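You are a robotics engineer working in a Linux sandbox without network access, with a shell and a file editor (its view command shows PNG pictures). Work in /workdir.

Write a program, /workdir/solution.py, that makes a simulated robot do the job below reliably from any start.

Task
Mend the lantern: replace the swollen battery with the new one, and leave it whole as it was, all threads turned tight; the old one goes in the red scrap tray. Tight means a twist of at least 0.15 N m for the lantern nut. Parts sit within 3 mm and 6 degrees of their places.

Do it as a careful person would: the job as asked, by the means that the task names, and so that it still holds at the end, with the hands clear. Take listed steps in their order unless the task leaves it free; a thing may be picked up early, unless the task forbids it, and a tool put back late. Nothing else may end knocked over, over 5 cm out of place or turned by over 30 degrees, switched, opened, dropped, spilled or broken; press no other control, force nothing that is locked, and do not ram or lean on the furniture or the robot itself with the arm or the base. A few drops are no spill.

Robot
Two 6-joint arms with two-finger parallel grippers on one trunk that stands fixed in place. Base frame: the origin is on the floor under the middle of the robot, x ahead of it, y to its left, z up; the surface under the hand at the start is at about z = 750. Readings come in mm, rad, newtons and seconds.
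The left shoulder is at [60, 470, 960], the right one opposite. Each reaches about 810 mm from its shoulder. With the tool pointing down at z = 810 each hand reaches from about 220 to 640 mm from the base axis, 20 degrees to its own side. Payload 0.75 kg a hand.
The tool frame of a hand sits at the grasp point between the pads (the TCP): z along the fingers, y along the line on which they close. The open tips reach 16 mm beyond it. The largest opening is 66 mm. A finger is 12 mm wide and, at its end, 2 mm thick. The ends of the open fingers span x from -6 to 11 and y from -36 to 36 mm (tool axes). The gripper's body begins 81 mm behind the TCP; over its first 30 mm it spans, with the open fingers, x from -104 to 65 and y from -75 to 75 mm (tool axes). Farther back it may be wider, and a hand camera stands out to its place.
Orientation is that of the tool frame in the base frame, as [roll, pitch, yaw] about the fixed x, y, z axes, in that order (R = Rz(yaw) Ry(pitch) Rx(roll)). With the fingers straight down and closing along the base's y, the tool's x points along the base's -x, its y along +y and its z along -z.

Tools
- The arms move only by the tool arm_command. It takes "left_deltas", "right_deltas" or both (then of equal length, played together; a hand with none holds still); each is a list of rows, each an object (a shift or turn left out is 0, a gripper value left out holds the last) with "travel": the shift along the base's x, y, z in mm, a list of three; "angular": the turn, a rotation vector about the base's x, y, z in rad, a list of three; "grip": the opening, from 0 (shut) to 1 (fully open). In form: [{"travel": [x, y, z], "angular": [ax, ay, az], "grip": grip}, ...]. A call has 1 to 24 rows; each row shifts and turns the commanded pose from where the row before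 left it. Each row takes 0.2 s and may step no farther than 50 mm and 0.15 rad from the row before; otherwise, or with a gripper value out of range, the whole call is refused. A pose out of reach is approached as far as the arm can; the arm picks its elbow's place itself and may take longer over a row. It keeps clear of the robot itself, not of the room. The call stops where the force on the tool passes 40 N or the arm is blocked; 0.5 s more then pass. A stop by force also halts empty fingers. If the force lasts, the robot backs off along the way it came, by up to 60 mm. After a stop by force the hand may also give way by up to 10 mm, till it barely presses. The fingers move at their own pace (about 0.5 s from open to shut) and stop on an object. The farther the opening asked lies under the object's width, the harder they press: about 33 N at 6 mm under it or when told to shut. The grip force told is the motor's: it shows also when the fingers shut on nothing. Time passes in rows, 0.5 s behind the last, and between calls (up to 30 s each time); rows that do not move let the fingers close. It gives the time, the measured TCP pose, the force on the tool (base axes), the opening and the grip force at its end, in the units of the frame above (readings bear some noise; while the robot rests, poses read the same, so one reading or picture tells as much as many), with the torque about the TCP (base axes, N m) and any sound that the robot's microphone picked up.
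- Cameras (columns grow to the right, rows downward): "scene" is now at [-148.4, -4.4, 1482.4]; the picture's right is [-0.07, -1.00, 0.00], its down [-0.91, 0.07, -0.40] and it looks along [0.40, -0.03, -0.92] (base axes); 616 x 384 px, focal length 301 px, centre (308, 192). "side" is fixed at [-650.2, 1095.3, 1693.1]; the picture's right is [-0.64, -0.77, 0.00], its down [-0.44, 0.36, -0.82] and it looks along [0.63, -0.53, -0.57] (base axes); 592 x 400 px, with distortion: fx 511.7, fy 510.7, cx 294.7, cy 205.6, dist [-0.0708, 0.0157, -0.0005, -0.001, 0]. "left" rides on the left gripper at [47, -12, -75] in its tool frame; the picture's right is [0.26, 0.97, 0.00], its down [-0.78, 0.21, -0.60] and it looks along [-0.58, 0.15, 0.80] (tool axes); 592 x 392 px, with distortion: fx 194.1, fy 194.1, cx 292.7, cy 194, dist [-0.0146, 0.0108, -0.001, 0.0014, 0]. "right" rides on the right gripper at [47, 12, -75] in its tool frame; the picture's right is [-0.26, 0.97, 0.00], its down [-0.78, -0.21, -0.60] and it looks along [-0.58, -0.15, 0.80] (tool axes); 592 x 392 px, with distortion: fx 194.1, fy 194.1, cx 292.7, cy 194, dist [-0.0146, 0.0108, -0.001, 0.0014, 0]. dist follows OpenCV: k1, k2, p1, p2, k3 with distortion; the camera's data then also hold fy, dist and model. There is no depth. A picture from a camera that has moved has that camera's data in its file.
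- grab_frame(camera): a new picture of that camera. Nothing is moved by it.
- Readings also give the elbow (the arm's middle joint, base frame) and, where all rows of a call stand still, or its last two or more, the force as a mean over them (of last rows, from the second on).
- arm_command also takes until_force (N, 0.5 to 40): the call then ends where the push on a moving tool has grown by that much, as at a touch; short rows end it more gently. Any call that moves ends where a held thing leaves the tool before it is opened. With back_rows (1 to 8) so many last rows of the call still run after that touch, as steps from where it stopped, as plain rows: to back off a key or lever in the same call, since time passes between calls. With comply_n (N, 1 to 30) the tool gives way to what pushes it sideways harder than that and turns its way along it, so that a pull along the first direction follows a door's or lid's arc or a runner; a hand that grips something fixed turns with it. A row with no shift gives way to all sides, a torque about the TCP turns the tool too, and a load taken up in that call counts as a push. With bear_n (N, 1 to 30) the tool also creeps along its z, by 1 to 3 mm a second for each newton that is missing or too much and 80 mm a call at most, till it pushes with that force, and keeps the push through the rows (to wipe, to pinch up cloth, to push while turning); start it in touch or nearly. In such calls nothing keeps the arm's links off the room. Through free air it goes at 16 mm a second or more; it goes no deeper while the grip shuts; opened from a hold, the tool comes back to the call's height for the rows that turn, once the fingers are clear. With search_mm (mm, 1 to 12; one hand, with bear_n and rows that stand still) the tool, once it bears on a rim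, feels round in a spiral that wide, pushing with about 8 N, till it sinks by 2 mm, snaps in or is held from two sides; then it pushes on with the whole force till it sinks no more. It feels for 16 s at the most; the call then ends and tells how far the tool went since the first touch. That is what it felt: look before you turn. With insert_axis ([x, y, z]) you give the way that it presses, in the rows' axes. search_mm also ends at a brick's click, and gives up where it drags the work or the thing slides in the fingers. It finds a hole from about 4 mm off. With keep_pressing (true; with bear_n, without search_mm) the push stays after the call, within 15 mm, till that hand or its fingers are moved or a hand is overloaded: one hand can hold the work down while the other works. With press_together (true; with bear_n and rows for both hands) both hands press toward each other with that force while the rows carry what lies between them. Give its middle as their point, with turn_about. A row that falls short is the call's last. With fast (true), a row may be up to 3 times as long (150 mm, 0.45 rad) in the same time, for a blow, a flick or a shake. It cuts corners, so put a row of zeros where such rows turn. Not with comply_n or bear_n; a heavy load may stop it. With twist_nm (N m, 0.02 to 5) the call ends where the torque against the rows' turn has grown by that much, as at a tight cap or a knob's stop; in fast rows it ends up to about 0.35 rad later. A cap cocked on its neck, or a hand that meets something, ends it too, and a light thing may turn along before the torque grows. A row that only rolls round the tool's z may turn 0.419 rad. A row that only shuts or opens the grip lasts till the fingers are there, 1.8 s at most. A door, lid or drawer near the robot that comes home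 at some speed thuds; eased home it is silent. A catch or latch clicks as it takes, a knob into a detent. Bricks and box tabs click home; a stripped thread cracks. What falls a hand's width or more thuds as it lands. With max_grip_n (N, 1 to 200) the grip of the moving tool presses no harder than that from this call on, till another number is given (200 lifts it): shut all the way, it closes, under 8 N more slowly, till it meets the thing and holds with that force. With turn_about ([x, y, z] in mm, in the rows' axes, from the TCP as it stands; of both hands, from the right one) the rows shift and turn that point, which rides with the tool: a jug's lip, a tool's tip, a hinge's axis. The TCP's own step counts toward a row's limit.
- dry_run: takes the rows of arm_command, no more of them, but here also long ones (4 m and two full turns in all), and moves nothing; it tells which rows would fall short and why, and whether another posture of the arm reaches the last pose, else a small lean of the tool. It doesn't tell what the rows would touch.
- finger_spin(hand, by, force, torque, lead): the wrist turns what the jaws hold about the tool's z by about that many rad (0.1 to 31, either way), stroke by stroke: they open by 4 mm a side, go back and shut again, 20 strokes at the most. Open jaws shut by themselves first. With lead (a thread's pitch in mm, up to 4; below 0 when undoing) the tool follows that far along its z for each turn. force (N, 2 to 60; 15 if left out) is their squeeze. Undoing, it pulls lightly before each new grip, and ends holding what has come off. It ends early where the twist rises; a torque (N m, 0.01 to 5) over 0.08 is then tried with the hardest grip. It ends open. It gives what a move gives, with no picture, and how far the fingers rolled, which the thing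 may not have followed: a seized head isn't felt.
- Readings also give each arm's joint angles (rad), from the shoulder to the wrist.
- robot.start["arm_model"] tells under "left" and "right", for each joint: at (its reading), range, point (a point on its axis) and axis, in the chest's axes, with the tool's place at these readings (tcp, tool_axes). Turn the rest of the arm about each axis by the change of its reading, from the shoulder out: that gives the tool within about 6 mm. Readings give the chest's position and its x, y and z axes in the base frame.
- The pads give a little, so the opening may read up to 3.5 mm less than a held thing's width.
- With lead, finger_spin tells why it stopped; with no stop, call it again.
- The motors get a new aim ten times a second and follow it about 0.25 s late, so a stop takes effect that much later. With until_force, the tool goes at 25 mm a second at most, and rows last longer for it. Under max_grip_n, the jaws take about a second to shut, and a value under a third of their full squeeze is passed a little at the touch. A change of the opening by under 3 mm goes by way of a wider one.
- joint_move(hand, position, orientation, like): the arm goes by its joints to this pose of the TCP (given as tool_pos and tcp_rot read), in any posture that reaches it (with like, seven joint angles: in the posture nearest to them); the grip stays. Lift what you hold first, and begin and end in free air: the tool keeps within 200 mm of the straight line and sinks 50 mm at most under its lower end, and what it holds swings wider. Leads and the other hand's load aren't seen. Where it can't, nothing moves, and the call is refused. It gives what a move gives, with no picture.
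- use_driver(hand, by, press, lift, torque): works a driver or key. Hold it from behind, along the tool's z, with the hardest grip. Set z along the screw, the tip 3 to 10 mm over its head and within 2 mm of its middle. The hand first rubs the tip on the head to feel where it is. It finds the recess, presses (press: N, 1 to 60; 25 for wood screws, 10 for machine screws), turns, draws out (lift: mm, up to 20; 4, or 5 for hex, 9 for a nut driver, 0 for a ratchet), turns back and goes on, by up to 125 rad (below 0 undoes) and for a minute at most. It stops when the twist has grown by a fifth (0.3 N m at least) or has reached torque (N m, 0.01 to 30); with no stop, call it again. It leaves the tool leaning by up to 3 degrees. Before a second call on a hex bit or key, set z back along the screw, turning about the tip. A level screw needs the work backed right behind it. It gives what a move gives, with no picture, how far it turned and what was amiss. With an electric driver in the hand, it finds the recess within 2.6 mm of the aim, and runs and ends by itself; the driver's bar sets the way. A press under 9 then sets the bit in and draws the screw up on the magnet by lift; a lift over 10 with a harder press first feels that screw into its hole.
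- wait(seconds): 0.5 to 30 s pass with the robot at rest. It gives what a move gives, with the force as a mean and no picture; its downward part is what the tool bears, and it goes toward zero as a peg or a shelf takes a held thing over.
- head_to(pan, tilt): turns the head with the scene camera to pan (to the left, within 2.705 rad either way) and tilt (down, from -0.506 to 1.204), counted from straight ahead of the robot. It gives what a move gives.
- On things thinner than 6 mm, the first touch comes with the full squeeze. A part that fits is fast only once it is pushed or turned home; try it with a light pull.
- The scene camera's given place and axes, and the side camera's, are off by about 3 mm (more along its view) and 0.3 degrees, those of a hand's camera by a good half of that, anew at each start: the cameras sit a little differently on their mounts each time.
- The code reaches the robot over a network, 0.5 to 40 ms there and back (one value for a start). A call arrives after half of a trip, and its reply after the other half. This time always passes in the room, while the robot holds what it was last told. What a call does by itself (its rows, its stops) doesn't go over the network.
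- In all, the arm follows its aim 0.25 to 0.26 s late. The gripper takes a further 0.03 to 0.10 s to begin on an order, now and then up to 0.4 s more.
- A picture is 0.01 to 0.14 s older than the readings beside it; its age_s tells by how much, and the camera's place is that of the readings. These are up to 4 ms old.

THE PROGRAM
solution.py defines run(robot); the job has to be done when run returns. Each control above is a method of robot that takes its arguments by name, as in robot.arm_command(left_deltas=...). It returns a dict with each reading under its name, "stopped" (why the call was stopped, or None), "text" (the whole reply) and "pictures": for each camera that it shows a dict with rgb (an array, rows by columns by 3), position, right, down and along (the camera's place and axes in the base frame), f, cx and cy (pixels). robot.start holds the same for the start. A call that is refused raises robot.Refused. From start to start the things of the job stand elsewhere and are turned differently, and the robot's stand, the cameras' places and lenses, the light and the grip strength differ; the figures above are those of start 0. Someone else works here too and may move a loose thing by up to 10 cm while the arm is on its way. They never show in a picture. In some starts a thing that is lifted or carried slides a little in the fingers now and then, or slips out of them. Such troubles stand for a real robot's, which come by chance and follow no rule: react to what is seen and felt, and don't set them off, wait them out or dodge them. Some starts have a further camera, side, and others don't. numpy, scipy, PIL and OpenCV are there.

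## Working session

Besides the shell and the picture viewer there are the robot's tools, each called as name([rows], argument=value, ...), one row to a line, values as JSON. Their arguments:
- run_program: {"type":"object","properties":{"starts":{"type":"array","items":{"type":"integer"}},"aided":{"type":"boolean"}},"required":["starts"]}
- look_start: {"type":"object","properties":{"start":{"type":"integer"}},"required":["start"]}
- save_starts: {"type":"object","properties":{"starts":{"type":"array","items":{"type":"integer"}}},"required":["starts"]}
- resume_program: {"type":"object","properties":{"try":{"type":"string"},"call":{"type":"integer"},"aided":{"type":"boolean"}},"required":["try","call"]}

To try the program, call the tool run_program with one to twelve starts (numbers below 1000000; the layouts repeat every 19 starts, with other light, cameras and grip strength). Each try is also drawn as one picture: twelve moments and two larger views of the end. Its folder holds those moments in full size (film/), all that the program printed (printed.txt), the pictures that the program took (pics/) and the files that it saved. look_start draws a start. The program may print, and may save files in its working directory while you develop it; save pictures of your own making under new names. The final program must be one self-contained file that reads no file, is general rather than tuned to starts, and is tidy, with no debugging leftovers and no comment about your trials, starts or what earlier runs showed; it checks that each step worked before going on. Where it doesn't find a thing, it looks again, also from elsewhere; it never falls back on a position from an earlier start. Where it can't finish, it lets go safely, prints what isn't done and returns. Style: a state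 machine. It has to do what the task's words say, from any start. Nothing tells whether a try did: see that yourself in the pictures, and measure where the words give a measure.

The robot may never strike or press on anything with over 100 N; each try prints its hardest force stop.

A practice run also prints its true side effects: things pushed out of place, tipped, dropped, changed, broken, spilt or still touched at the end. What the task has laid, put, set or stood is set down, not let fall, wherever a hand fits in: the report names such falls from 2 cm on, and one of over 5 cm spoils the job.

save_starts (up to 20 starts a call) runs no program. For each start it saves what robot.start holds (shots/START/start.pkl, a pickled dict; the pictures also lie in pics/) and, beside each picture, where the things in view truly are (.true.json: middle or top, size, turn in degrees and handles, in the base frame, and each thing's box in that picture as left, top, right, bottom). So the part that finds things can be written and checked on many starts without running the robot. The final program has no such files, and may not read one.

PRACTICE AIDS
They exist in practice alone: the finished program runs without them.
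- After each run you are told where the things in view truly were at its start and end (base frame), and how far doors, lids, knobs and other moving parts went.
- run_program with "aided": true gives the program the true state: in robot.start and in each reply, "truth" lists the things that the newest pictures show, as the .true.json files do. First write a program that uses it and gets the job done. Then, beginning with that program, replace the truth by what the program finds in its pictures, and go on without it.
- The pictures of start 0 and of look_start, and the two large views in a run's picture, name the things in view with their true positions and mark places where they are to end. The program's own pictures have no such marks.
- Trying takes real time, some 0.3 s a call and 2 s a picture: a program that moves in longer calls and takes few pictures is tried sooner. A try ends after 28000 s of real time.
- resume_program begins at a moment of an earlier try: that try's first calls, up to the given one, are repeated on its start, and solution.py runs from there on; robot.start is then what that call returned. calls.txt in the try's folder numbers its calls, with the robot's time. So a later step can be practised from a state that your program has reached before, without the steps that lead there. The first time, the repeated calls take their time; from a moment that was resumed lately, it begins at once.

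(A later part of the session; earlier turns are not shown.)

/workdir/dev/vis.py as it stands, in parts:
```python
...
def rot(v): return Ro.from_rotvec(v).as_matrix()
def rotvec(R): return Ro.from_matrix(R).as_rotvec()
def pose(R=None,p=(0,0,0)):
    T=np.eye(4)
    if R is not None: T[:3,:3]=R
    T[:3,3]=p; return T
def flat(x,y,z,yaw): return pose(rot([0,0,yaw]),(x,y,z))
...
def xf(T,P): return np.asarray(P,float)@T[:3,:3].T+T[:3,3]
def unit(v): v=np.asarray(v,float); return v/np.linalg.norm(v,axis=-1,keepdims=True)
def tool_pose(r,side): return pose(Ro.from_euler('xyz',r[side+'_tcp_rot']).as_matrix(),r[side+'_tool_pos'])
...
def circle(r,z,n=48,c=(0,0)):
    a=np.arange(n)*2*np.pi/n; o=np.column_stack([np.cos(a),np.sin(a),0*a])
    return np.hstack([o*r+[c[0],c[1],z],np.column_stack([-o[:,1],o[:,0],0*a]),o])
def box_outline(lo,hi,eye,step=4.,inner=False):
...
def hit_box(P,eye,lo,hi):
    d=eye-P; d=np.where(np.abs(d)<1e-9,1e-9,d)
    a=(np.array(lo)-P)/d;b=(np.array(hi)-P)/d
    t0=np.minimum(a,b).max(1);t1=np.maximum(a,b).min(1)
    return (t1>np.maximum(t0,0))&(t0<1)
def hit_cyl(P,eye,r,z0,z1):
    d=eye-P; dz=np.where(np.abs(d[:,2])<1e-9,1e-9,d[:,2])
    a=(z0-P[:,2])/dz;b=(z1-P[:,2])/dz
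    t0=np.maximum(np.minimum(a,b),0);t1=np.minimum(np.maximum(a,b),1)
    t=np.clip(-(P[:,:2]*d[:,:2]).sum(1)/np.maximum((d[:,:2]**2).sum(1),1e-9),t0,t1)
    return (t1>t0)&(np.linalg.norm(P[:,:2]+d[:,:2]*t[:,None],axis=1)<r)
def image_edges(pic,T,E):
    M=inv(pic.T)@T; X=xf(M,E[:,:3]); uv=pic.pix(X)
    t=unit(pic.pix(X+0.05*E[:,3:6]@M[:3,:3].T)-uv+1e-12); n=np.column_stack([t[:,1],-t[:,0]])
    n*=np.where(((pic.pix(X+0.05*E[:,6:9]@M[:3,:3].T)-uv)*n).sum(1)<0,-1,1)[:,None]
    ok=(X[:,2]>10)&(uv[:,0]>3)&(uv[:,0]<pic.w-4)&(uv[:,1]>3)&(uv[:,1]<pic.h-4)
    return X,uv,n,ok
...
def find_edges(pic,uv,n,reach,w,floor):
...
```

View /workdir/v/a.png

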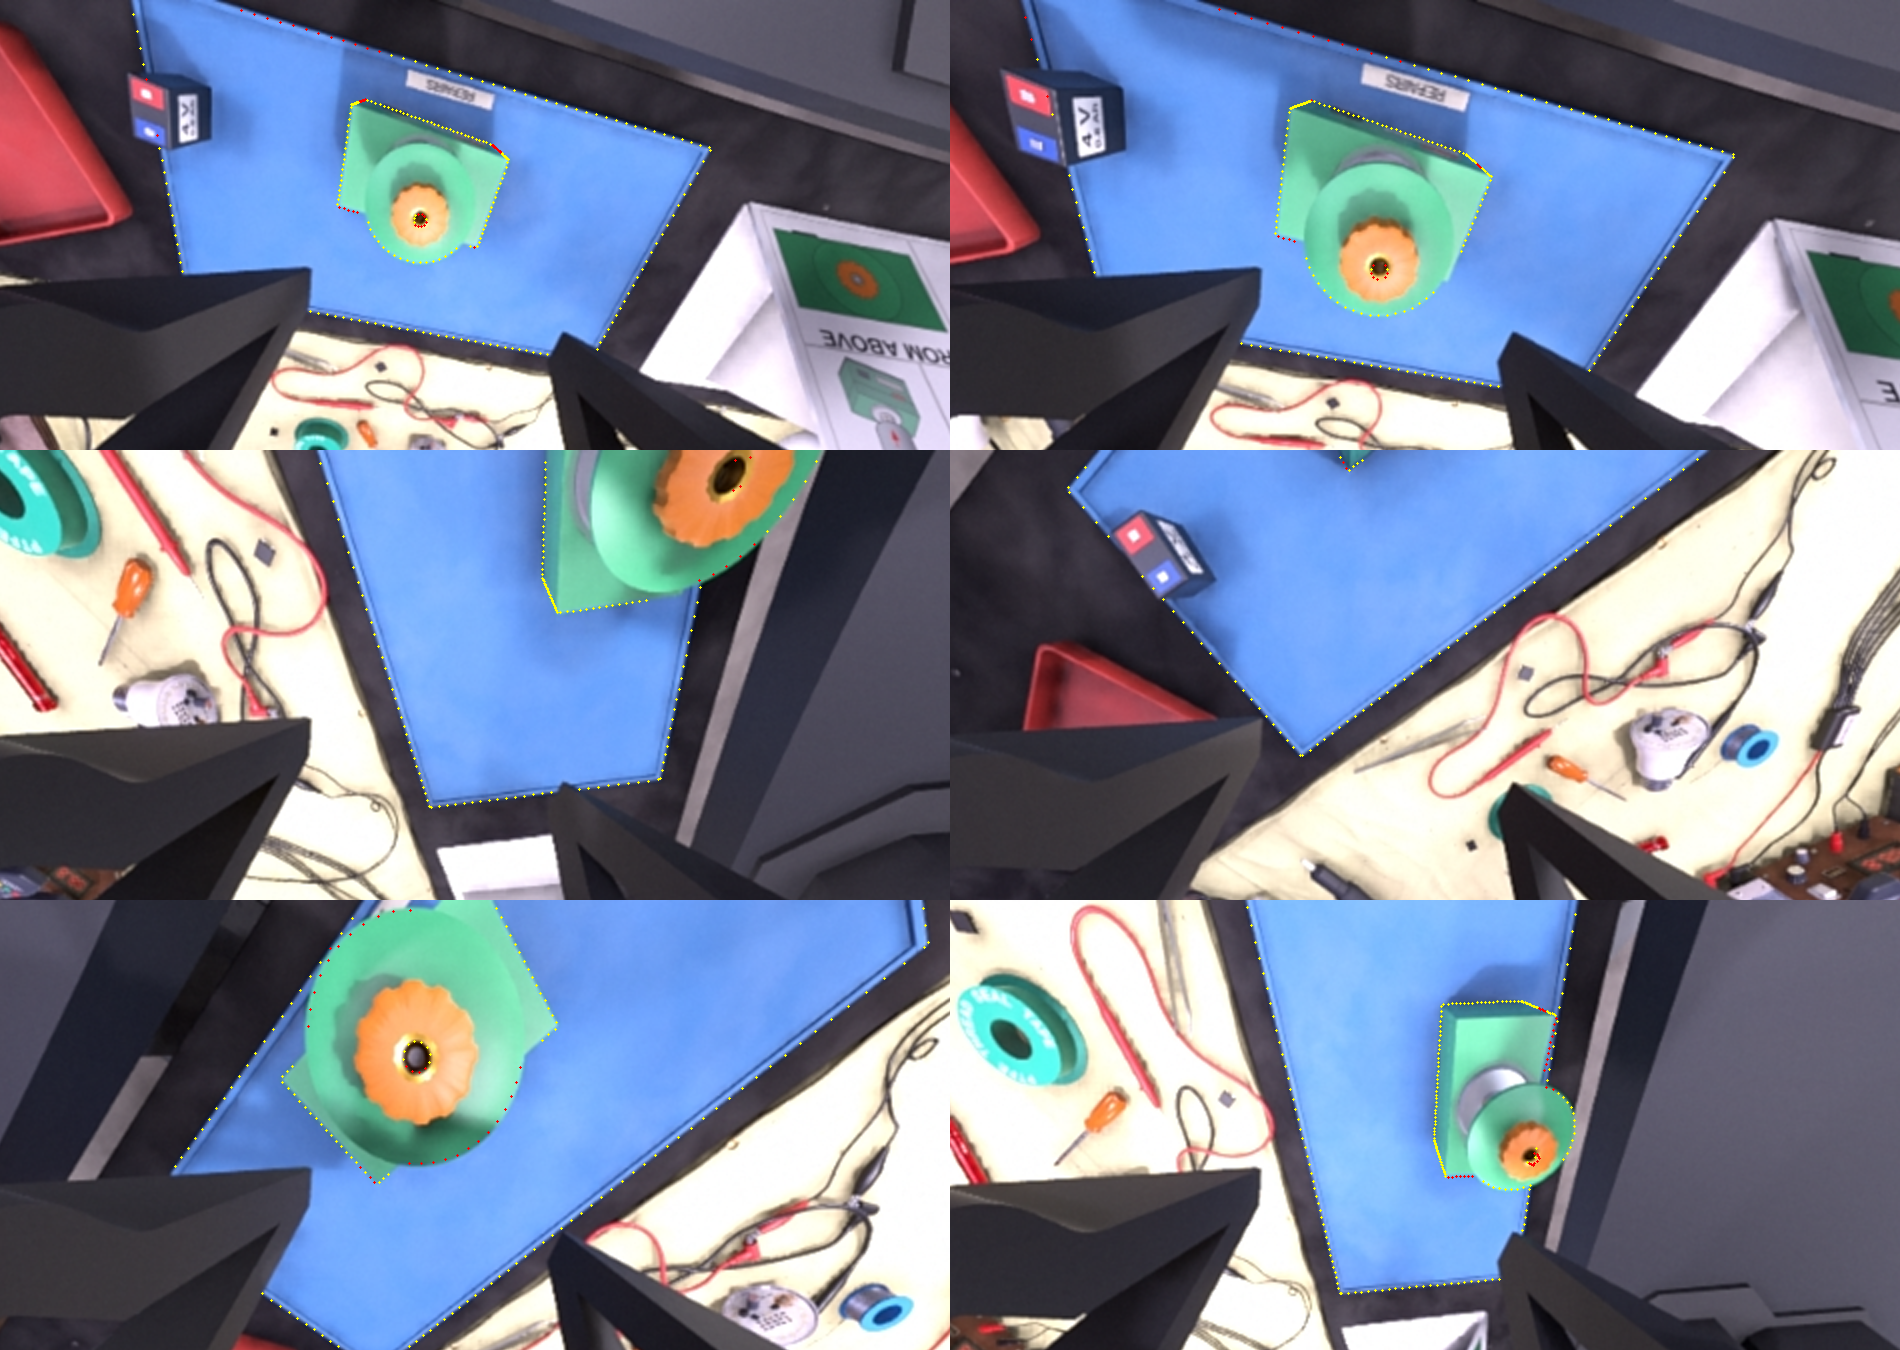

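```bash
cd /workdir; cat > dev/kin.py <<'E'
from vis import *
J6=[0,1,3,4,5,6]
class Kin:
    def __init__(s,start,side):
        m=start['arm_model'][side]; c=np.array(start['chest position'])
        s.at=np.array(m['at'])[J6]; s.pt=np.array(m['point'])[J6]+c; s.ax=unit(np.array(m['axis'])[J6]); s.range=np.array(m['range'])[J6]
        U,_,V=np.linalg.svd(np.array(m['tool_axes']).T); s.T0=pose(U@V,np.array(m['tcp'])+c)
    def fk(s,q,jac=False):
        T=np.eye(4);A=[];P=[]
        for k in range(6):
            A.append(T[:3,:3]@s.ax[k]);P.append(xf(T,s.pt[k]))
            R=rot(s.ax[k]*(q[k]-s.at[k])); T=T@pose(R,s.pt[k]-R@s.pt[k])
        T=T@s.T0
        if not jac: return T
        A=np.array(A);P=np.array(P)
        return T,np.vstack([np.cross(A,T[:3,3]-P).T,A.T])
    def ik(s,G,q):
        q=np.array(q,float)
        for i in range(30):
            T,J=s.fk(q,True); e=np.r_[G[:3,3]-T[:3,3],rotvec(G[:3,:3]@T[:3,:3].T)]
            d=np.linalg.solve(J,e); q+=d*min(1,0.3/np.abs(d).max())
            if np.abs(d).max()<1e-6: break
        return q
E
cat > dev/j1.py <<'E'
import sys; sys.path.insert(0,'/workdir/dev')
from kin import *
import pickle
np.set_printoptions(linewidth=200,suppress=True)
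start,log=pickle.load(open('runs/003_start0/log.pkl','rb'))
K=Kin(start,'left'); qp=None
for tag,side,r,g,cmd in log:
    if side!='left': continue
    q=np.array(r['left_joint angles'])[J6]; T=tool_pose(r,'left'); F,J=K.fk(q,True)
    qm=K.ik(T,q); qc=K.ik(cmd,q)
    J[:3]/=1000; tau=J.T@np.r_[r['left_force'],r['left_wrist_torque']]
    print(tag,np.round(F[:3,3]-T[:3,3],1),'cmd-q',np.round((qc-qm)*1000,1),'tau',np.round(tau,2),'dq',np.round(q-qp,2) if qp is not None else ''); qp=q
E
python3 dev/j1.py
```

```text
updown [0.1 0.2 0.4] cmd-q [ -6.7  13.5 -11.2   8.5 -10.5  -5.8] tau [-0.6   0.36  3.14 -0.27  2.23 -0.01] dq 
updown [0.  0.5 0.2] cmd-q [ -6.5  16.7  -1.    9.4 -11.   -7.7] tau [ 0.09 -0.97 -0.91  0.11  0.18 -0.02] dq [ 0.    0.04  0.18 -0.   -0.23  0.  ]
updown [ 0.2  0.9 -0.5] cmd-q [ -7.1 -23.3 -11.    8.7  -1.   -7.1] tau [-0.25  1.78  0.97 -0.07 -0.62  0.02] dq [ 0.   -0.   -0.17  0.    0.22  0.  ]
updown [0.2 0.1 0.4] cmd-q [ -8.1  17.3  -4.5   9.4  -8.2 -10.3] tau [-0.38 -1.15 -0.89 -0.15  0.26 -0.01] dq [ 0.    0.    0.17  0.   -0.22  0.  ]
updown [0.2 0.3 0.4] cmd-q [ -8.8 -23.8 -14.4   9.8   1.3  -9. ] tau [ 0.2   1.85  1.21  0.16 -0.52  0.01] dq [ 0.   -0.   -0.17  0.    0.22 -0.  ]
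updown [0.1 0.2 0.2] cmd-q [ -8.5  16.4  -2.1  10.3  -9.1 -10. ] tau [ 0.04 -1.39 -1.32  0.05  0.1   0.02] dq [ 0.    0.01  0.17  0.   -0.22  0.  ]
x [0.2 0.2 0.1] cmd-q [ -5.6 -18.6  -2.4   9.9  -8.8  -7.7] tau [-0.02 -0.15 -3.36  0.01 -1.97 -0.02] dq [-0.    0.03 -0.02  0.    0.03 -0.  ]
x [ 0.1 -0.   0.4] cmd-q [-10.4  13.7 -15.3  10.5  -0.4 -13.7] tau [0.23 0.47 3.24 0.22 1.68 0.04] dq [ 0.   -0.03  0.01  0.   -0.01  0.01]
x [-0.   0.2  0.3] cmd-q [ -6.  -22.6  -1.8   9.9  -5.4  -9.1] tau [-0.1  -0.27 -3.22 -0.03 -1.78 -0.01] dq [-0.    0.04 -0.01  0.    0.01 -0.01]
x [-0.   0.2  0.3] cmd-q [-13.4  13.  -16.1  10.5   1.1 -15.7] tau [0.14 0.71 3.11 0.17 1.49 0.05] dq [ 0.01 -0.04  0.02  0.   -0.01  0.01]
x [-0.3  0.   0.5] cmd-q [ -2.3 -22.1  -0.6  10.   -6.9  -5.4] tau [-0.19  0.23 -2.97 -0.11 -1.95 -0.03] dq [-0.01  0.03 -0.02  0.    0.01 -0.01]
x [-0.4  0.2 -0.3] cmd-q [ -9.1  12.5 -15.9   9.9   2.2 -11.3] tau [0.27 1.03 3.53 0.24 1.58 0.02] dq [ 0.01 -0.03  0.02  0.   -0.01  0.01]
y [-0.5  0.   0. ] cmd-q [-1.8 11.9 -9.2  9.9 -3.8 -3.9] tau [-0.41  0.47  3.   -0.14  1.54  0.  ] dq [-0.01  0.   -0.01  0.    0.01 -0.01]
y [-0.4 -0.1  0.1] cmd-q [-10.6 -22.6   2.7   9.7  -9.9 -13.5] tau [ 0.52  0.11 -3.09  0.31 -1.9   0.03] dq [ 0.01  0.04 -0.01  0.    0.01  0.01]
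y [ 0.4 -0.2  0.7] cmd-q [-1.5 11.7 -7.3  9.9 -5.6 -4.8] tau [-0.34  0.76  3.29 -0.2   1.56 -0.04] dq [-0.01 -0.04  0.01  0.   -0.01 -0.01]
y [0.2 0.4 0. ] cmd-q [ -9.1 -25.6   4.4  11.  -10.2 -12.6] tau [ 0.29 -0.31 -3.39  0.18 -1.88  0.03] dq [ 0.01  0.04 -0.01 -0.    0.    0.01]
rand [0.6 0.5 0.2] cmd-q [ -2.7  11.6 -18.9  -4.8  12.   -1.8] tau [0.11 1.39 3.93 0.05 2.19 0.  ] dq [-0.08  0.38 -0.49  0.04  0.19 -1.34]
rand [-0.5  0.1  0.4] cmd-q [ -9.5 -36.5  12.4  12.1 -13.4  -6.2] tau [ 0.56  0.16 -2.6   0.16 -2.13 -0.01] dq [-0.07 -0.34  0.38 -0.18 -0.15  2.35]
rand [ 0.   0.2 -0.5] cmd-q [  0.7   9.3 -22.7   3.3   9.5  -5.7] tau [-0.26  2.37  4.28 -0.1   3.17  0.05] dq [ 0.12  0.57 -0.98  0.1   0.48 -1.89]
rand [-0.2  0.2 -0. ] cmd-q [ -0.9 -21.3 -16.    0.2  10.9  -5.5] tau [ 0.3   0.18 -3.3   0.07 -2.18  0.02] dq [ 0.   -0.43  0.95  0.05 -0.52 -0.13]
rand [-0.3  0.1  0.2] cmd-q [ -6.3  -4.3   7.3  11.3 -22.2   3.5] tau [ 0.23  1.04  3.37  0.02  1.9  -0.07] dq [-0.06  0.06 -0.43 -0.02  0.37  2.15]
rand [-0.1 -0.1  0.5] cmd-q [ -9.7 -12.9   5.6  13.7 -16.8 -11.8] tau [ 0.4  -0.62 -2.05  0.16 -1.    0.04] dq [ 0.    0.    0.27 -0.04 -0.36 -0.65]
rand [-0.3  0.5  0.3] cmd-q [ -5.5 -18.1  -0.5   4.9   6.5  -8.3] tau [ 0.5   0.07 -3.03  0.14 -2.39  0.  ] dq [-0.16 -0.35  0.23  0.01  0.11 -1.1 ]
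rand [0.  0.1 0.3] cmd-q [ -6.3   2.   -2.2  17.7 -21.   -5.8] tau [-0.25  0.71  3.56 -0.31  2.31 -0.04] dq [ 0.15  0.31 -0.27  0.1  -0.04  1.51]
rand [0.1 0.2 0.2] cmd-q [ -2.1 -18.3   0.1  -0.1  -4.3  -7.5] tau [ 0.16  0.11 -2.96 -0.06 -1.78  0.05] dq [ 0.06 -0.4   0.42 -0.19  0.02 -1.59]
rand [-0.4 -0.1  0.6] cmd-q [ -3.2   2.1  -5.4  13.8 -17.   -6.4] tau [-0.21  0.39  2.63 -0.08  1.76 -0.06] dq [ 0.11  0.38 -0.39  0.07 -0.1   1.55]
rand [-0.3  0.2  0.2] cmd-q [ -8.2  10.1 -14.   15.2  -1.9 -15.1] tau [ 0.13  0.61  3.16 -0.09  1.84  0.01] dq [-0.08  0.07  0.    0.12  0.02 -0.66]
rand [-0.2 -0.1  0. ] cmd-q [  0.1 -16.1  -9.3  -3.1  12.5  -2.1] tau [-0.1   0.02 -3.14  0.13 -2.35  0.05] dq [-0.24 -0.37  0.45 -0.01  0.04 -1.48]
rand [0.3 0.2 0.8] cmd-q [ -4.5  16.8 -20.4   4.4   9.5   3.5] tau [ 0.34 -0.17  2.59  0.21  1.55 -0.02] dq [-0.07  0.04 -0.12 -0.    0.07  0.75]
rand [-0.3 -0.3  0.3] cmd-q [ -0.7  16.6 -29.3   8.3  11.6  -0.8] tau [-0.37  1.03  3.59 -0.26  2.2  -0.05] dq [ 0.1   0.37 -0.59 -0.01  0.17  0.31]
rand [-0.  -0.1  0.4] cmd-q [ -9.1 -27.5   3.3  16.  -15.9  -8.9] tau [ 0.16  0.15 -2.47  0.15 -1.75 -0.03] dq [-0.02 -0.34  0.51  0.06 -0.21  1.09]
rand [-0.2 -0.3  0.1] cmd-q [ -6.3  10.2 -19.1  12.4   0.5 -10. ] tau [0.24 0.5  3.14 0.32 1.69 0.03] dq [-0.15  0.21 -0.09 -0.14  0.02 -0.29]
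rand [-0.  -0.1  0.3] cmd-q [ -0.9 -23.3   5.7  11.8  -9.1  -6.8] tau [-0.27 -0.04 -3.   -0.18 -2.24  0.02] dq [ 0.18 -0.44  0.28  0.   -0.02  0.08]
rand [-0.1  0.3  0.2] cmd-q [ -6.   19.8 -25.8   9.5  12.   -8.9] tau [ 0.2   0.57  3.21 -0.09  1.69  0.02] dq [-0.19  0.34 -0.22  0.11 -0.02 -0.95]
rand [-0.2  0.4  0.4] cmd-q [  1.3 -14.7 -12.3  -5.3   3.4  -4.2] tau [-0.31  0.19 -3.09 -0.3  -1.85  0.08] dq [ 0.39 -0.23  0.21 -0.18 -0.05 -0.89]
rand [0.1 0.2 0.6] cmd-q [ -4.1  23.5 -42.4  -4.8  22.9  -2.6] tau [-0.09  0.71  3.23  0.25  1.87  0.  ] dq [-0.12  0.3  -0.5  -0.01  0.18 -0.04]
rand [0.  0.4 0.4] cmd-q [ -5.9 -23.6  -9.8  12.8  -2.8  -6.8] tau [-0.19 -0.24 -3.47 -0.21 -2.17 -0.02] dq [ 0.08 -0.09  0.14  0.1  -0.08  1.37]
rand [-0.  -0.5  0.6] cmd-q [ -3.4  20.7 -48.2   1.9  27.9  -4.4] tau [0.49 1.02 3.8  0.23 2.49 0.01] dq [-0.07  0.36 -0.3   0.02  0.02 -0.78]
grip [0.4 0.1 0.2] cmd-q [ -7.1 -20.1 -10.5   9.5   3.4  -3. ] tau [-0.04  0.48 -2.28 -0.1  -1.84 -0.05] dq [ 0.02 -0.35  0.38 -0.   -0.03  0.56]
grip [0.3 0.3 0.5] cmd-q [ -6.3 -18.  -13.6   8.2   5.9  -2. ] tau [-0.23  0.27 -2.4  -0.15 -1.82 -0.02] dq [ 0. -0.  0.  0.  0.  0.]
grip [ 0.2 -0.1  0.4] cmd-q [ -6.5 -17.3 -14.2   8.2   5.8  -2.2] tau [-0.52 -0.13 -2.63 -0.32 -1.77 -0.02] dq [0. 0. 0. 0. 0. 0.]
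grip [ 0.2 -0.1  1. ] cmd-q [ -6.5 -16.7 -14.3   8.2   5.3  -2.2] tau [-0.07  0.6  -1.44 -0.09 -1.33 -0.01] dq [ 0. -0.  0.  0.  0.  0.]
grip [ 0.3 -0.1  0.8] cmd-q [ -6.7 -16.4 -14.    8.1   4.7  -2.4] tau [ 0.23  0.37 -1.64  0.05 -1.38 -0.04] dq [0. 0. 0. 0. 0. 0.]
```

```bash
cd /workdir; cat > solution.py <<'E'
import numpy as np, pickle, os, sys, time
sys.path.insert(0,'/workdir/dev')
from kin import *
DOWN=np.diag([-1.,1,-1])
def run(robot):
    log=[]; side='left'
    K=Kin(robot.start,side); q=np.array(robot.start['left_joint angles'])[J6]
    cmd=tool_pose(robot.start,side)
    robot.arm_command(right_deltas=[dict(travel=[0,-30,0])]*5)
    def go(T,n=None,tag=''):
        nonlocal cmd,q
        d=T[:3,3]-cmd[:3,3]; a=rotvec(T[:3,:3]@cmd[:3,:3].T)
        n=n or int(max(np.linalg.norm(d)/30,np.linalg.norm(a)/0.14))+1
        r=robot.arm_command(left_deltas=[dict(travel=list(d/n),angular=list(a/n))]*n); cmd=T
        q=np.array(r['left_joint angles'])[J6]
        log.append((tag,K.ik(cmd,q),K.ik(tool_pose(r,side),q),q,r['time'],r['left_force'],r['left_wrist_torque']))
    rng=np.random.default_rng(1)
    for p in ([330,200,1010],[440,80,1000]):
        T=pose(DOWN,p); go(T,tag='go'); q0=K.ik(T,q); sg=np.array([1,1,1,1,1,1.])
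        qc=q0.copy()
        for s,n in((-1,16),(1,26),(-1,26)):
            for k in range(n):
                qc=qc+s*0.003*sg; go(K.fk(qc),tag='stair')
        for k in range(30):
            qc=q0+rng.uniform(-1,1,6)*[.012,.04,.025,.012,.015,.012]; go(K.fk(qc),tag='rand')
            if k%5==0:
                for i in range(2): go(cmd,tag='hold')
    pickle.dump(log,open('log.pkl','wb'))
E
cat > dev/j2.py <<'E'
import sys,pickle,numpy as np,cv2
from PIL import Image
W=1800;H=200
im=np.full((6*H,W,3),255,np.uint8)
for n,f in enumerate(sys.argv[1:]):
    L=pickle.load(open(f,'rb')); c=np.array([l[1] for l in L]);m=np.array([l[2] for l in L])
    e=(c-m)*1000; dq=np.diff(m,axis=0,prepend=m[:1])*1000
    for j in range(6):
        x=np.arange(len(L))*(W/len(L)); sc=2 if j in(1,2) else 5
        y=j*H+H/2-(e[:,j]-np.median(e[:,j]))*sc
        cv2.polylines(im,[np.c_[x,y].astype(np.int32)],False,[(200,0,0),(0,0,200),(0,150,0)][n],1,cv2.LINE_AA)
        for k in range(len(L)):
            if abs(dq[k,j])>0.7: cv2.circle(im,(int(x[k]),int(y[k])),3,(255,140,0) if dq[k,j]>0 else (0,190,190),-1)
        cv2.line(im,(0,j*H),(W,j*H),(0,0,0)); cv2.putText(im,f'J{j+1} {H/sc} mrad',(5,j*H+15),0,.5,(0,0,0))
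Image.fromarray(im).save('/workdir/v/a.png')
E
```

```text
(no output)
```

run_program(starts=[1,4])

```text
start 1: the program ran to its end; ended at 170 s after 223 calls; force stops 0; side effects: none; picture: runs/004_start1/film.png
truly, at the start (base frame, mm): lantern base middle [310.0, 65.0, 830.0], turned -45.0 degrees; new battery middle [395.0, 107.0, 788.0], turned 89.0 degrees; lantern deck middle [310.0, 66.0, 845.0], turned -45.0 degrees; lantern globe middle [310.0, 66.0, 864.0], turned -45.0 degrees; lantern nut middle [310.0, 66.0, 906.0], turned -45.0 degrees; red scrap tray inside top [365.0, -304.0, 754.0], turned -86.0 degrees; blue repair board middle [326.0, 54.0, 754.0], turned -87.0 degrees; black tester clip middle [546.0, 209.0, 755.0], turned -56.0 degrees; red tester clip middle [534.0, 152.0, 755.0], turned -98.0 degrees; lantern leaflet middle [319.0, 501.0, 883.0], turned -92.0 degrees; red probe plug middle [545.0, 124.0, 754.0], turned -98.0 degrees; black probe lead middle [546.0, 119.0, 754.0]; black probe plug middle [574.0, 197.0, 754.0], turned -56.0 degrees; driver chip middle [483.0, 30.0, 751.0], turned -50.0 degrees; faulty led board middle [587.0, 112.0, 778.0], turned -104.0 degrees; green hook clip lead middle [571.0, 350.0, 752.0]
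truly, at the end (base frame, mm): lantern base middle [310.0, 65.0, 830.0], turned -45.0 degrees; new battery middle [395.0, 107.0, 788.0], turned 89.0 degrees; lantern deck middle [310.0, 66.0, 845.0], turned -45.0 degrees; lantern globe middle [310.0, 66.0, 864.0], turned -45.0 degrees; lantern nut middle [310.0, 66.0, 906.0], turned -45.0 degrees; red scrap tray inside top [365.0, -304.0, 754.0], turned -86.0 degrees; driver chip middle [483.0, 30.0, 751.0], turned -50.0 degrees; red probe lead middle [505.0, 12.0, 753.0]; blue repair board middle [326.0, 54.0, 754.0], turned -87.0 degrees; black probe lead middle [546.0, 119.0, 754.0]; red probe plug middle [545.0, 124.0, 754.0], turned -98.0 degrees; faulty led board middle [587.0, 112.0, 778.0], turned -104.0 degrees; red tester clip middle [534.0, 152.0, 755.0], turned -98.0 degrees; red test probe middle [544.0, -4.0, 755.0], turned 97.0 degrees; amber screwdriver middle [614.0, 43.0, 757.0], turned -151.0 degrees; tweezers middle [479.0, -78.0, 755.0], turned 76.0 degrees
truly, parts that move: tweezer leaf turns from 0 (shut) to 4 (open) degrees: -0 at the start, -0 to -0 on the way, -0 at the end

start 4: the program ran to its end; ended at 165 s after 223 calls; force stops 0; side effects: none; picture: runs/004_start4/film.png
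truly, at the start (base frame, mm): lantern base middle [330.0, 60.0, 830.0], turned -65.0 degrees; new battery middle [335.0, -122.0, 788.0], turned 84.0 degrees; lantern deck middle [331.0, 60.0, 845.0], turned -65.0 degrees; lantern globe middle [331.0, 60.0, 864.0], turned -65.0 degrees; lantern nut middle [331.0, 60.0, 906.0], turned -65.0 degrees; red scrap tray inside top [370.0, -286.0, 754.0], turned -109.0 degrees; blue repair board middle [360.0, 34.0, 754.0], turned -88.0 degrees; red scrap tray middle [370.0, -286.0, 765.0], turned -109.0 degrees; tweezers middle [529.0, -78.0, 755.0], turned 76.0 degrees; tweezer leaf middle [531.0, -91.0, 754.0], turned to -0.0 degrees (shut 0.0, open 4.0); driver chip middle [533.0, 30.0, 751.0], turned -50.0 degrees; red probe lead middle [555.0, 12.0, 753.0]; red tester clip middle [584.0, 152.0, 755.0], turned -98.0 degrees; black probe lead middle [596.0, 119.0, 754.0]; red probe plug middle [595.0, 124.0, 754.0], turned -98.0 degrees; black tester clip middle [596.0, 210.0, 755.0], turned -56.0 degrees
truly, at the end (base frame, mm): lantern base middle [330.0, 60.0, 830.0], turned -65.0 degrees; new battery middle [335.0, -122.0, 788.0], turned 84.0 degrees; lantern deck middle [331.0, 60.0, 845.0], turned -65.0 degrees; lantern globe middle [331.0, 60.0, 864.0], turned -65.0 degrees; lantern nut middle [331.0, 60.0, 906.0], turned -65.0 degrees; red scrap tray inside top [370.0, -286.0, 754.0], turned -109.0 degrees; blue repair board middle [360.0, 34.0, 754.0], turned -88.0 degrees; driver chip middle [533.0, 30.0, 751.0], turned -50.0 degrees; red probe lead middle [555.0, 12.0, 753.0]; black probe lead middle [596.0, 119.0, 754.0]; red tester clip middle [584.0, 152.0, 755.0], turned -98.0 degrees; red probe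 plug middle [595.0, 124.0, 754.0], turned -98.0 degrees; red scrap tray middle [370.0, -286.0, 765.0], turned -109.0 degrees; red test probe middle [594.0, -4.0, 755.0], turned 97.0 degrees; faulty led board middle [637.0, 112.0, 778.0], turned -104.0 degrees; tweezers middle [529.0, -78.0, 755.0], turned 76.0 degrees
truly, parts that move: tweezer leaf turns from 0 (shut) to 4 (open) degrees: -0 at the start, -0 to -0 on the way, -0 at the end
```

```bash
cd /workdir; python3 dev/j2.py runs/004_start1/log.pkl runs/004_start4/log.pkl
```

```text
(no output)
```

View /workdir/v/a.png

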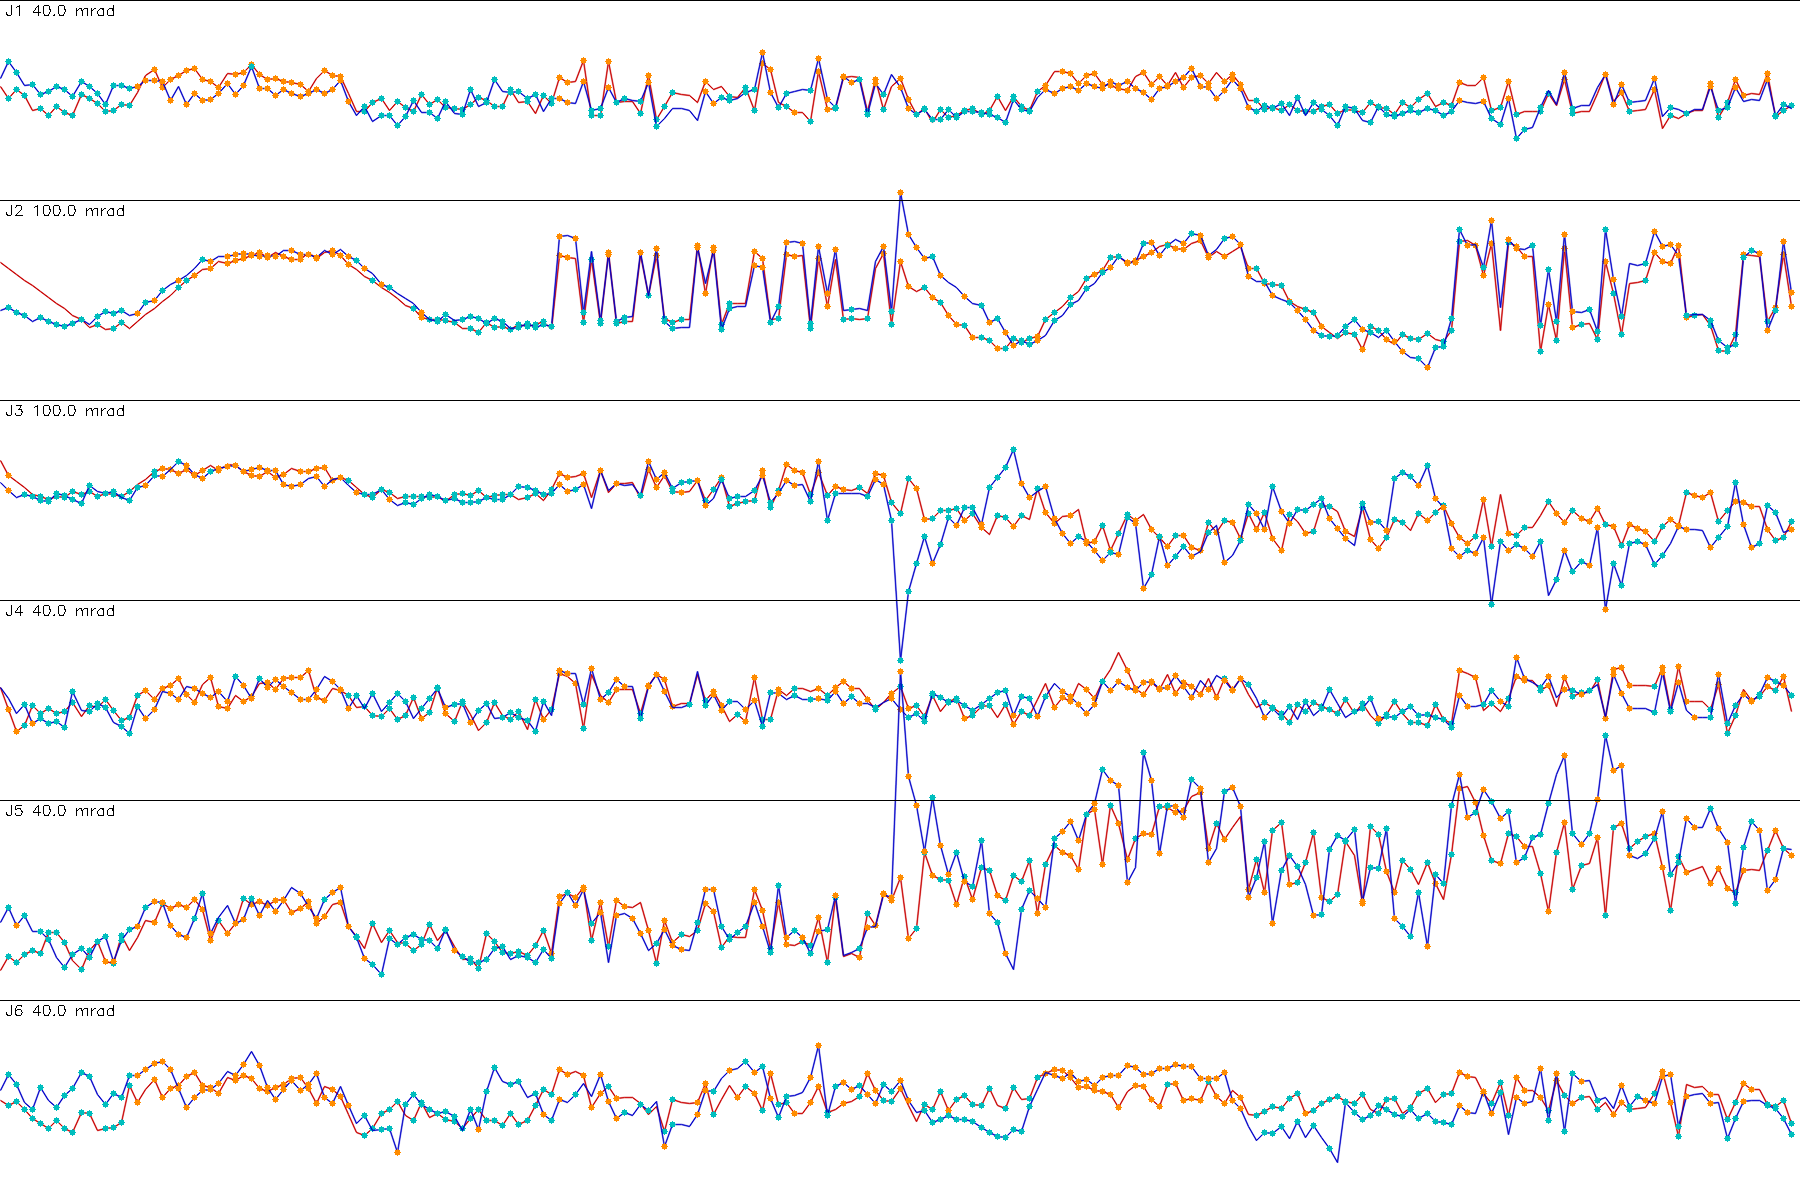

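```bash
cd /workdir; cat > dev/ex.py <<'E'
from kin import *
import pickle
np.set_printoptions(linewidth=200,suppress=True,precision=2)
DOWN=np.diag([-1.,1,-1])
BAND=np.array([.0022,.019,.0055,.002,.003,.002])
def down(p,yaw=0,tilt=(0,0)): return pose(rot([tilt[0],tilt[1],0])@rot([0,0,yaw])@DOWN,p)
class Arm:
    def __init__(s,robot,side,start,log):
        s.robot=robot;s.side=side;s.log=log; s.kin=Kin(start,side); s.C=np.eye(4); s.take(start); s.rebase()
    def take(s,r):
        s.r=r; s.read=tool_pose(r,s.side); s.q=np.array(r[s.side+'_joint angles'])[J6]
        s.gap=r[s.side+'_finger_gap']; s.force=np.array(r[s.side+'_force'])
    def rebase(s): s.cmd=s.read.copy(); s.e=np.zeros(6)
    @property
    def T(s): return s.C@s.read
    def say(s,tag):
        r=s.r;d=s.side; T=s.T
        print(tag,'t',r['time'],'p',T[:3,3],'rot',np.degrees(rotvec(T[:3,:3]@DOWN.T)),'F',r[d+'_force'],'M',r[d+'_wrist_torque'],'gap',s.gap,r[d+'_gripper_force'],r['stopped'] or '',r.get('sound',''))
    def send(s,T,step=25,grip=None,n=None,**kw):
        d=T[:3,3]-s.cmd[:3,3]; a=rotvec(T[:3,:3]@s.cmd[:3,:3].T)
        n=n or min(24,int(max(np.linalg.norm(d)/step,np.linalg.norm(a)/0.14))+1)
        row=dict(travel=[float(v) for v in d/n],angular=[float(v) for v in a/n])
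        if grip is not None: row['grip']=grip
        q0=s.kin.ik(s.read,s.q); c0=s.kin.ik(s.cmd,s.q)
        s.take(s.robot.arm_command(**{s.side+'_deltas':[row]*n},**kw)); s.cmd=T
        if s.r['stopped'] or 'bear_n' in kw or 'comply_n' in kw: s.rebase(); return
        dq=s.kin.ik(s.read,s.q)-q0; dc=s.kin.ik(T,s.q)-c0
        s.e=np.where(np.abs(dq)>np.maximum(BAND*.3,.002),np.sign(dq)*BAND,np.clip(s.e+dc-dq,-BAND,BAND))
    def toward(s,G,**kw):
        q0=s.kin.ik(s.read,s.q); dq=s.kin.ik(inv(s.C)@G,s.q)-q0
        lead=np.where(np.abs(dq)>np.maximum(BAND*.1,.0006),np.sign(dq)*BAND*.85-s.e,0)
        lead=np.where(lead*dq>0,lead,0)
        s.send(s.kin.fk(s.kin.ik(s.cmd,s.q)+dq+lead),**kw)
    def go(s,G,tol=0.7,ztol=1.2,atol=.008,tries=8,**kw):
        for k in range(tries):
            s.toward(G,**kw); d=G[:3,3]-s.T[:3,3]; a=np.linalg.norm(rotvec(G[:3,:3]@s.T[:3,:3].T))
            if s.r['stopped'] or(np.hypot(*d[:2])<tol and abs(d[2])<ztol and a<atol): break
        print('  go',k+1,d,round(a,4),s.r['stopped'] or '')
    def grip(s,gap,**kw):
        s.take(s.robot.arm_command(**{s.side+'_deltas':[dict(grip=gap/66.)]},**kw))
    def pic(s,tag=''):
        g=s.robot.grab_frame(camera=s.side); s.log.append((tag,s.side,s.r,g,s.C.copy())); s.truth={t['name']:t for t in g.get('truth',[])}
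        p=Pic(g['pictures'][s.side]); p.T=s.C@p.read; return p
    def tell(s,*names):
        for n in names:
            t=s.truth.get(n)
            if t: print('    ',n,t['centre'],t['yaw'],t['tilt'],t['size'])
    def look(s,bodies,tag=''):
        p=s.pic(tag); e=fit(p,bodies); s.C=p.T@inv(p.read); print('  look',len(e),(abs(e)<.5).mean().round(2),s.T[:3,3]-s.read[:3,3],np.degrees(rotvec(s.C[:3,:3]))); return p
def board(Tb):
    def f(pic): return [(Tb,box_outline([-210,-105,-6],[210,105,3],xf(inv(Tb),pic.T[:3,3]),8),(-0.7,0,0.7),6)]
    return f
def lantern(Tl,level):
    def f(pic):
        eye=xf(inv(Tl),pic.T[:3,3])
        E=box_outline([-50,-29,0],[50,29,74 if level else 50],eye,3)
        if level>1: E=E[~hit_cyl(E[:,:3],eye,31,74,142)]
        out=[(Tl,E,(0,1,-1),4)]
        if level>1:
            E=circle(29,136); E=E[~hit_cyl(E[:,:3],eye,15,142,158)]; E=E[~hit_box(eye+(E[:,:3]-eye)*6,eye,[-52,-31,0],[52,31,76])]
            out.append((Tl,E,(0,1,-1),4))
        return out
    return f
def fit(pic,bodies,reaches=(20,16,12,8,5,3,2,2)):
    for reach in reaches:
        H=np.diag(1/np.array([.06,.06,.06,15,15,15.])**2); rows=[];res=[]
        for Tm,E,w,fl in sum([b(pic) for b in bodies],[]):
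            if not len(E): continue
            X,uv,n,ok=image_edges(pic,Tm,E)
            d,f=find_edges(pic,uv,n,reach,w,fl); ok&=f
            G=np.stack([((pic.pix(X+0.01*np.eye(3)[k])-uv)*n).sum(1)/0.01 for k in range(3)],1)
            rows.append(np.hstack([np.cross(X,G),G])[ok]);res.append(d[ok])
        J=np.vstack(rows);r=np.concatenate(res);x=np.zeros(6)
        for it in range(10):
            e=r-J@x; c=max(reach*0.3*(0.85**it),0.4); wt=1/(1+(e/c)**2)**2/(c*c)
            x=np.linalg.solve(H+J.T@(J*wt[:,None]),J.T@(wt*r))
        pic.T=pic.T@inv(pose(rot(x[:3]),x[3:]))
    return e
def tpose(t,z=756): return flat(*t['centre'][:2],z,np.radians(t['yaw']))
E
cat > solution.py <<'E'
import sys; sys.path.insert(0,'/workdir/dev')
from ex import *
def run(robot):
    log=[]
    try: work(robot,log)
    finally: pickle.dump((robot.start,log),open('log.pkl','wb'))
def work(robot,log):
    T={t['name']:t for t in robot.start['truth']}
    L=Arm(robot,'left',robot.start,log); R=Arm(robot,'right',robot.start,log)
    Tb=tpose(T['blue repair board']); Tl=tpose(T['lantern nut']); x,y=Tl[:2,3]
    R.toward(down([330,-300,1050]))
    L.go(down([x,y,990])); L.look([board(Tb),lantern(Tl,2)])
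    L.go(down([x,y,945]),grip=42/66); L.look([board(Tb),lantern(Tl,2)])
    L.go(down([x,y,917])); L.look([board(Tb),lantern(Tl,2)]); L.go(down([x,y,917])); L.say('at nut')
    L.grip(0); L.say('shut'); L.pic('shut')
    for k in range(6):
        L.send(pose(rot([0,0,.06])@L.cmd[:3,:3],L.cmd[:3,3])); L.say('turn'); L.pic('turn'); L.tell('lantern base','lantern nut','lantern globe')
    for k in range(4):
        r=robot.finger_spin(hand='left',by=-6.28,lead=-1.0); L.take(r); L.say('spin'); print([l for l in r['text'].split('\n') if not l.startswith(('left_','right_','chest','head'))])
        L.pic('spin'); L.tell('lantern base','lantern nut','lantern globe')
E
```

```text
(no output)
```

run_program(starts=[0], aided=true)

```text
start 0: the program ran to its end; ended at 191 s after 37 calls; force stops 0; side effects: ln globe is still touched; ln nut is still touched; picture: runs/005_start0/film.png
truly, at the start (base frame, mm): lantern base middle [274.0, 182.0, 830.0], turned -94.0 degrees; new battery middle [277.0, 13.0, 788.0], turned -97.0 degrees; lantern deck middle [275.0, 182.0, 845.0], turned -94.0 degrees; lantern globe middle [275.0, 182.0, 864.0], turned -94.0 degrees; lantern nut middle [275.0, 182.0, 906.0], turned -94.0 degrees; red scrap tray inside top [335.0, -127.0, 754.0], turned -68.0 degrees; red scrap tray middle [335.0, -127.0, 765.0], turned -68.0 degrees; blue repair board middle [319.0, 194.0, 754.0], turned -90.0 degrees; lantern leaflet middle [327.0, 680.0, 883.0], turned -88.0 degrees; tweezers middle [479.0, 72.0, 755.0], turned 76.0 degrees; tweezer leaf middle [481.0, 59.0, 754.0], turned to -0.0 degrees (shut 0.0, open 4.0); driver chip middle [483.0, 180.0, 751.0], turned -50.0 degrees; red probe lead middle [505.0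, 162.0, 753.0]; black tester clip middle [546.0, 360.0, 755.0], turned -56.0 degrees; green hook clip lead middle [571.0, 500.0, 752.0]; yellow hook clip lead middle [575.0, 503.0, 752.0]
truly, at the end (base frame, mm): lantern base middle [282.0, 184.0, 830.0], turned -76.0 degrees; new battery middle [277.0, 12.0, 788.0], turned -97.0 degrees; lantern deck middle [282.0, 184.0, 845.0], turned -76.0 degrees; lantern globe middle [283.0, 184.0, 864.0], turned 10.0 degrees; lantern nut middle [283.0, 184.0, 907.0], turned -170.0 degrees; red scrap tray inside top [335.0, -127.0, 754.0], turned -68.0 degrees; blue repair board middle [319.0, 194.0, 754.0], turned -90.0 degrees; driver chip middle [483.0, 180.0, 751.0], turned -50.0 degrees; red probe lead middle [505.0, 162.0, 753.0]; tweezers middle [479.0, 72.0, 755.0], turned 76.0 degrees; tweezer leaf middle [481.0, 59.0, 754.0], turned to -0.0 degrees (shut 0.0, open 4.0); red test probe middle [544.0, 146.0, 755.0], turned 97.0 degrees; black probe lead middle [546.0, 269.0, 754.0]; red tester clip middle [534.0, 302.0, 755.0], turned -98.0 degrees; red probe plug middle [545.0, 274.0, 754.0], turned -98.0 degrees; iron strip switch middle [486.0, -425.0, 781.0], turned to -12.0 degrees (shut -12.0, open 12.0)
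truly, parts that move: tweezer leaf turns from 0 (shut) to 4 (open) degrees: -0 at the start, -0 to -0 on the way, -0 at the end; iron strip switch turns from -12 (shut) to 12 (open) degrees: -12 at the start, -12 to -12 on the way, -12 at the end
8.47] rot [ 0.06 -0.57 13.65] F [5.8, -5.7, 0.0] M [0.0, 0.16, -0.02] gap 26.8 32.9  
     lantern base [276.0, 184.0, 831.0] -87.0 1 [100.0, 60.0, 149.0]
     lantern nut [276.0, 184.0, 906.0] -80.0 1 [28.0, 28.0, 16.0]
     lantern globe [277.0, 184.0, 864.0] -87.0 1 [58.0, 58.0, 68.0]
turn t 18.9 p [276.95 183.61 918.28] rot [ 0.17 -1.02 17.2 ] F [6.4, -7.8, 0.5] M [0.13, 0.34, -0.06] gap 26.8 33.3  
     lantern base [275.0, 185.0, 830.0] -86.0 0 [100.0, 60.0, 149.0]
     lantern nut [276.0, 185.0, 906.0] -77.0 0 [28.0, 28.0, 16.0]
     lantern globe [276.0, 185.0, 864.0] -86.0 0 [58.0, 58.0, 68.0]
turn t 19.6 p [276.85 183.72 918.29] rot [ 0.13 -1.08 20.29] F [7.0, -7.4, -0.7] M [0.52, 0.35, -0.09] gap 26.8 33.2  
     lantern base [275.0, 185.0, 830.0] -86.0 0 [100.0, 60.0, 149.0]
     lantern nut [276.0, 185.0, 906.0] -74.0 0 [28.0, 28.0, 16.0]
     lantern globe [276.0, 185.0, 864.0] -86.0 0 [58.0, 58.0, 68.0]
spin t 101.9 p [280.07 182.43 902.71] rot [-1.6   0.18 81.98] F [2.1, -3.5, 1.8] M [0.17, 0.23, 0.03] gap 66.0 0.0  
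['time: 101.9', 'fingers rolled: -6.283', 'strokes: 4']
     lantern base [278.0, 184.0, 830.0] -81.0 0 [100.0, 60.0, 149.0]
     lantern nut [279.0, 184.0, 907.0] -175.0 0 [28.0, 28.0, 16.0]
     lantern globe [279.0, 184.0, 864.0] 15.0 0 [58.0, 58.0, 68.0]
spin t 141.5 p [280.39 184.8  907.97] rot [-1.89 -0.04 84.79] F [2.1, -3.4, 1.9] M [0.17, 0.21, 0.03] gap 66.0 0.1  
['time: 141.5', 'fingers rolled: -6.283', 'strokes: 3']
     lantern base [279.0, 184.0, 830.0] -80.0 0 [100.0, 60.0, 149.0]
     lantern nut [280.0, 184.0, 907.0] -174.0 0 [28.0, 28.0, 16.0]
     lantern globe [280.0, 184.0, 864.0] 10.0 0 [58.0, 58.0, 68.0]
spin t 174.1 p [279.85 184.59 909.46] rot [-1.56 -0.17 83.99] F [-1.0, 1.4, -0.5] M [-0.03, -0.01, 0.01] gap 66.0 0.1  
['time: 174.1', 'fingers rolled: -6.283', 'strokes: 3']
     lantern base [281.0, 185.0, 830.0] -76.0 0 [100.0, 60.0, 149.0]
     lantern nut [282.0, 185.0, 907.0] -170.0 0 [28.0, 28.0, 16.0]
     lantern globe [282.0, 185.0, 864.0] 9.0 0 [58.0, 58.0, 68.0]
spin t 191.1 p [280.9  182.36 912.43] rot [  0.24  -2.06 -96.09] F [-0.3, 0.0, 5.3] M [0.01, -0.1, -0.02] gap 44.2 1.6 the grip shut on nothing 
['time: 191.1', 'fingers rolled: 0.0', 'strokes: 0', 'stopped: the grip shut on nothing']
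     lantern base [282.0, 184.0, 830.0] -76.0 0 [100.0, 60.0, 149.0]
     lantern nut [283.0, 184.0, 907.0] -170.0 0 [28.0, 28.0, 16.0]
     lantern globe [283.0, 184.0, 864.0] 10.0 0 [58.0, 58.0, 68.0]
```

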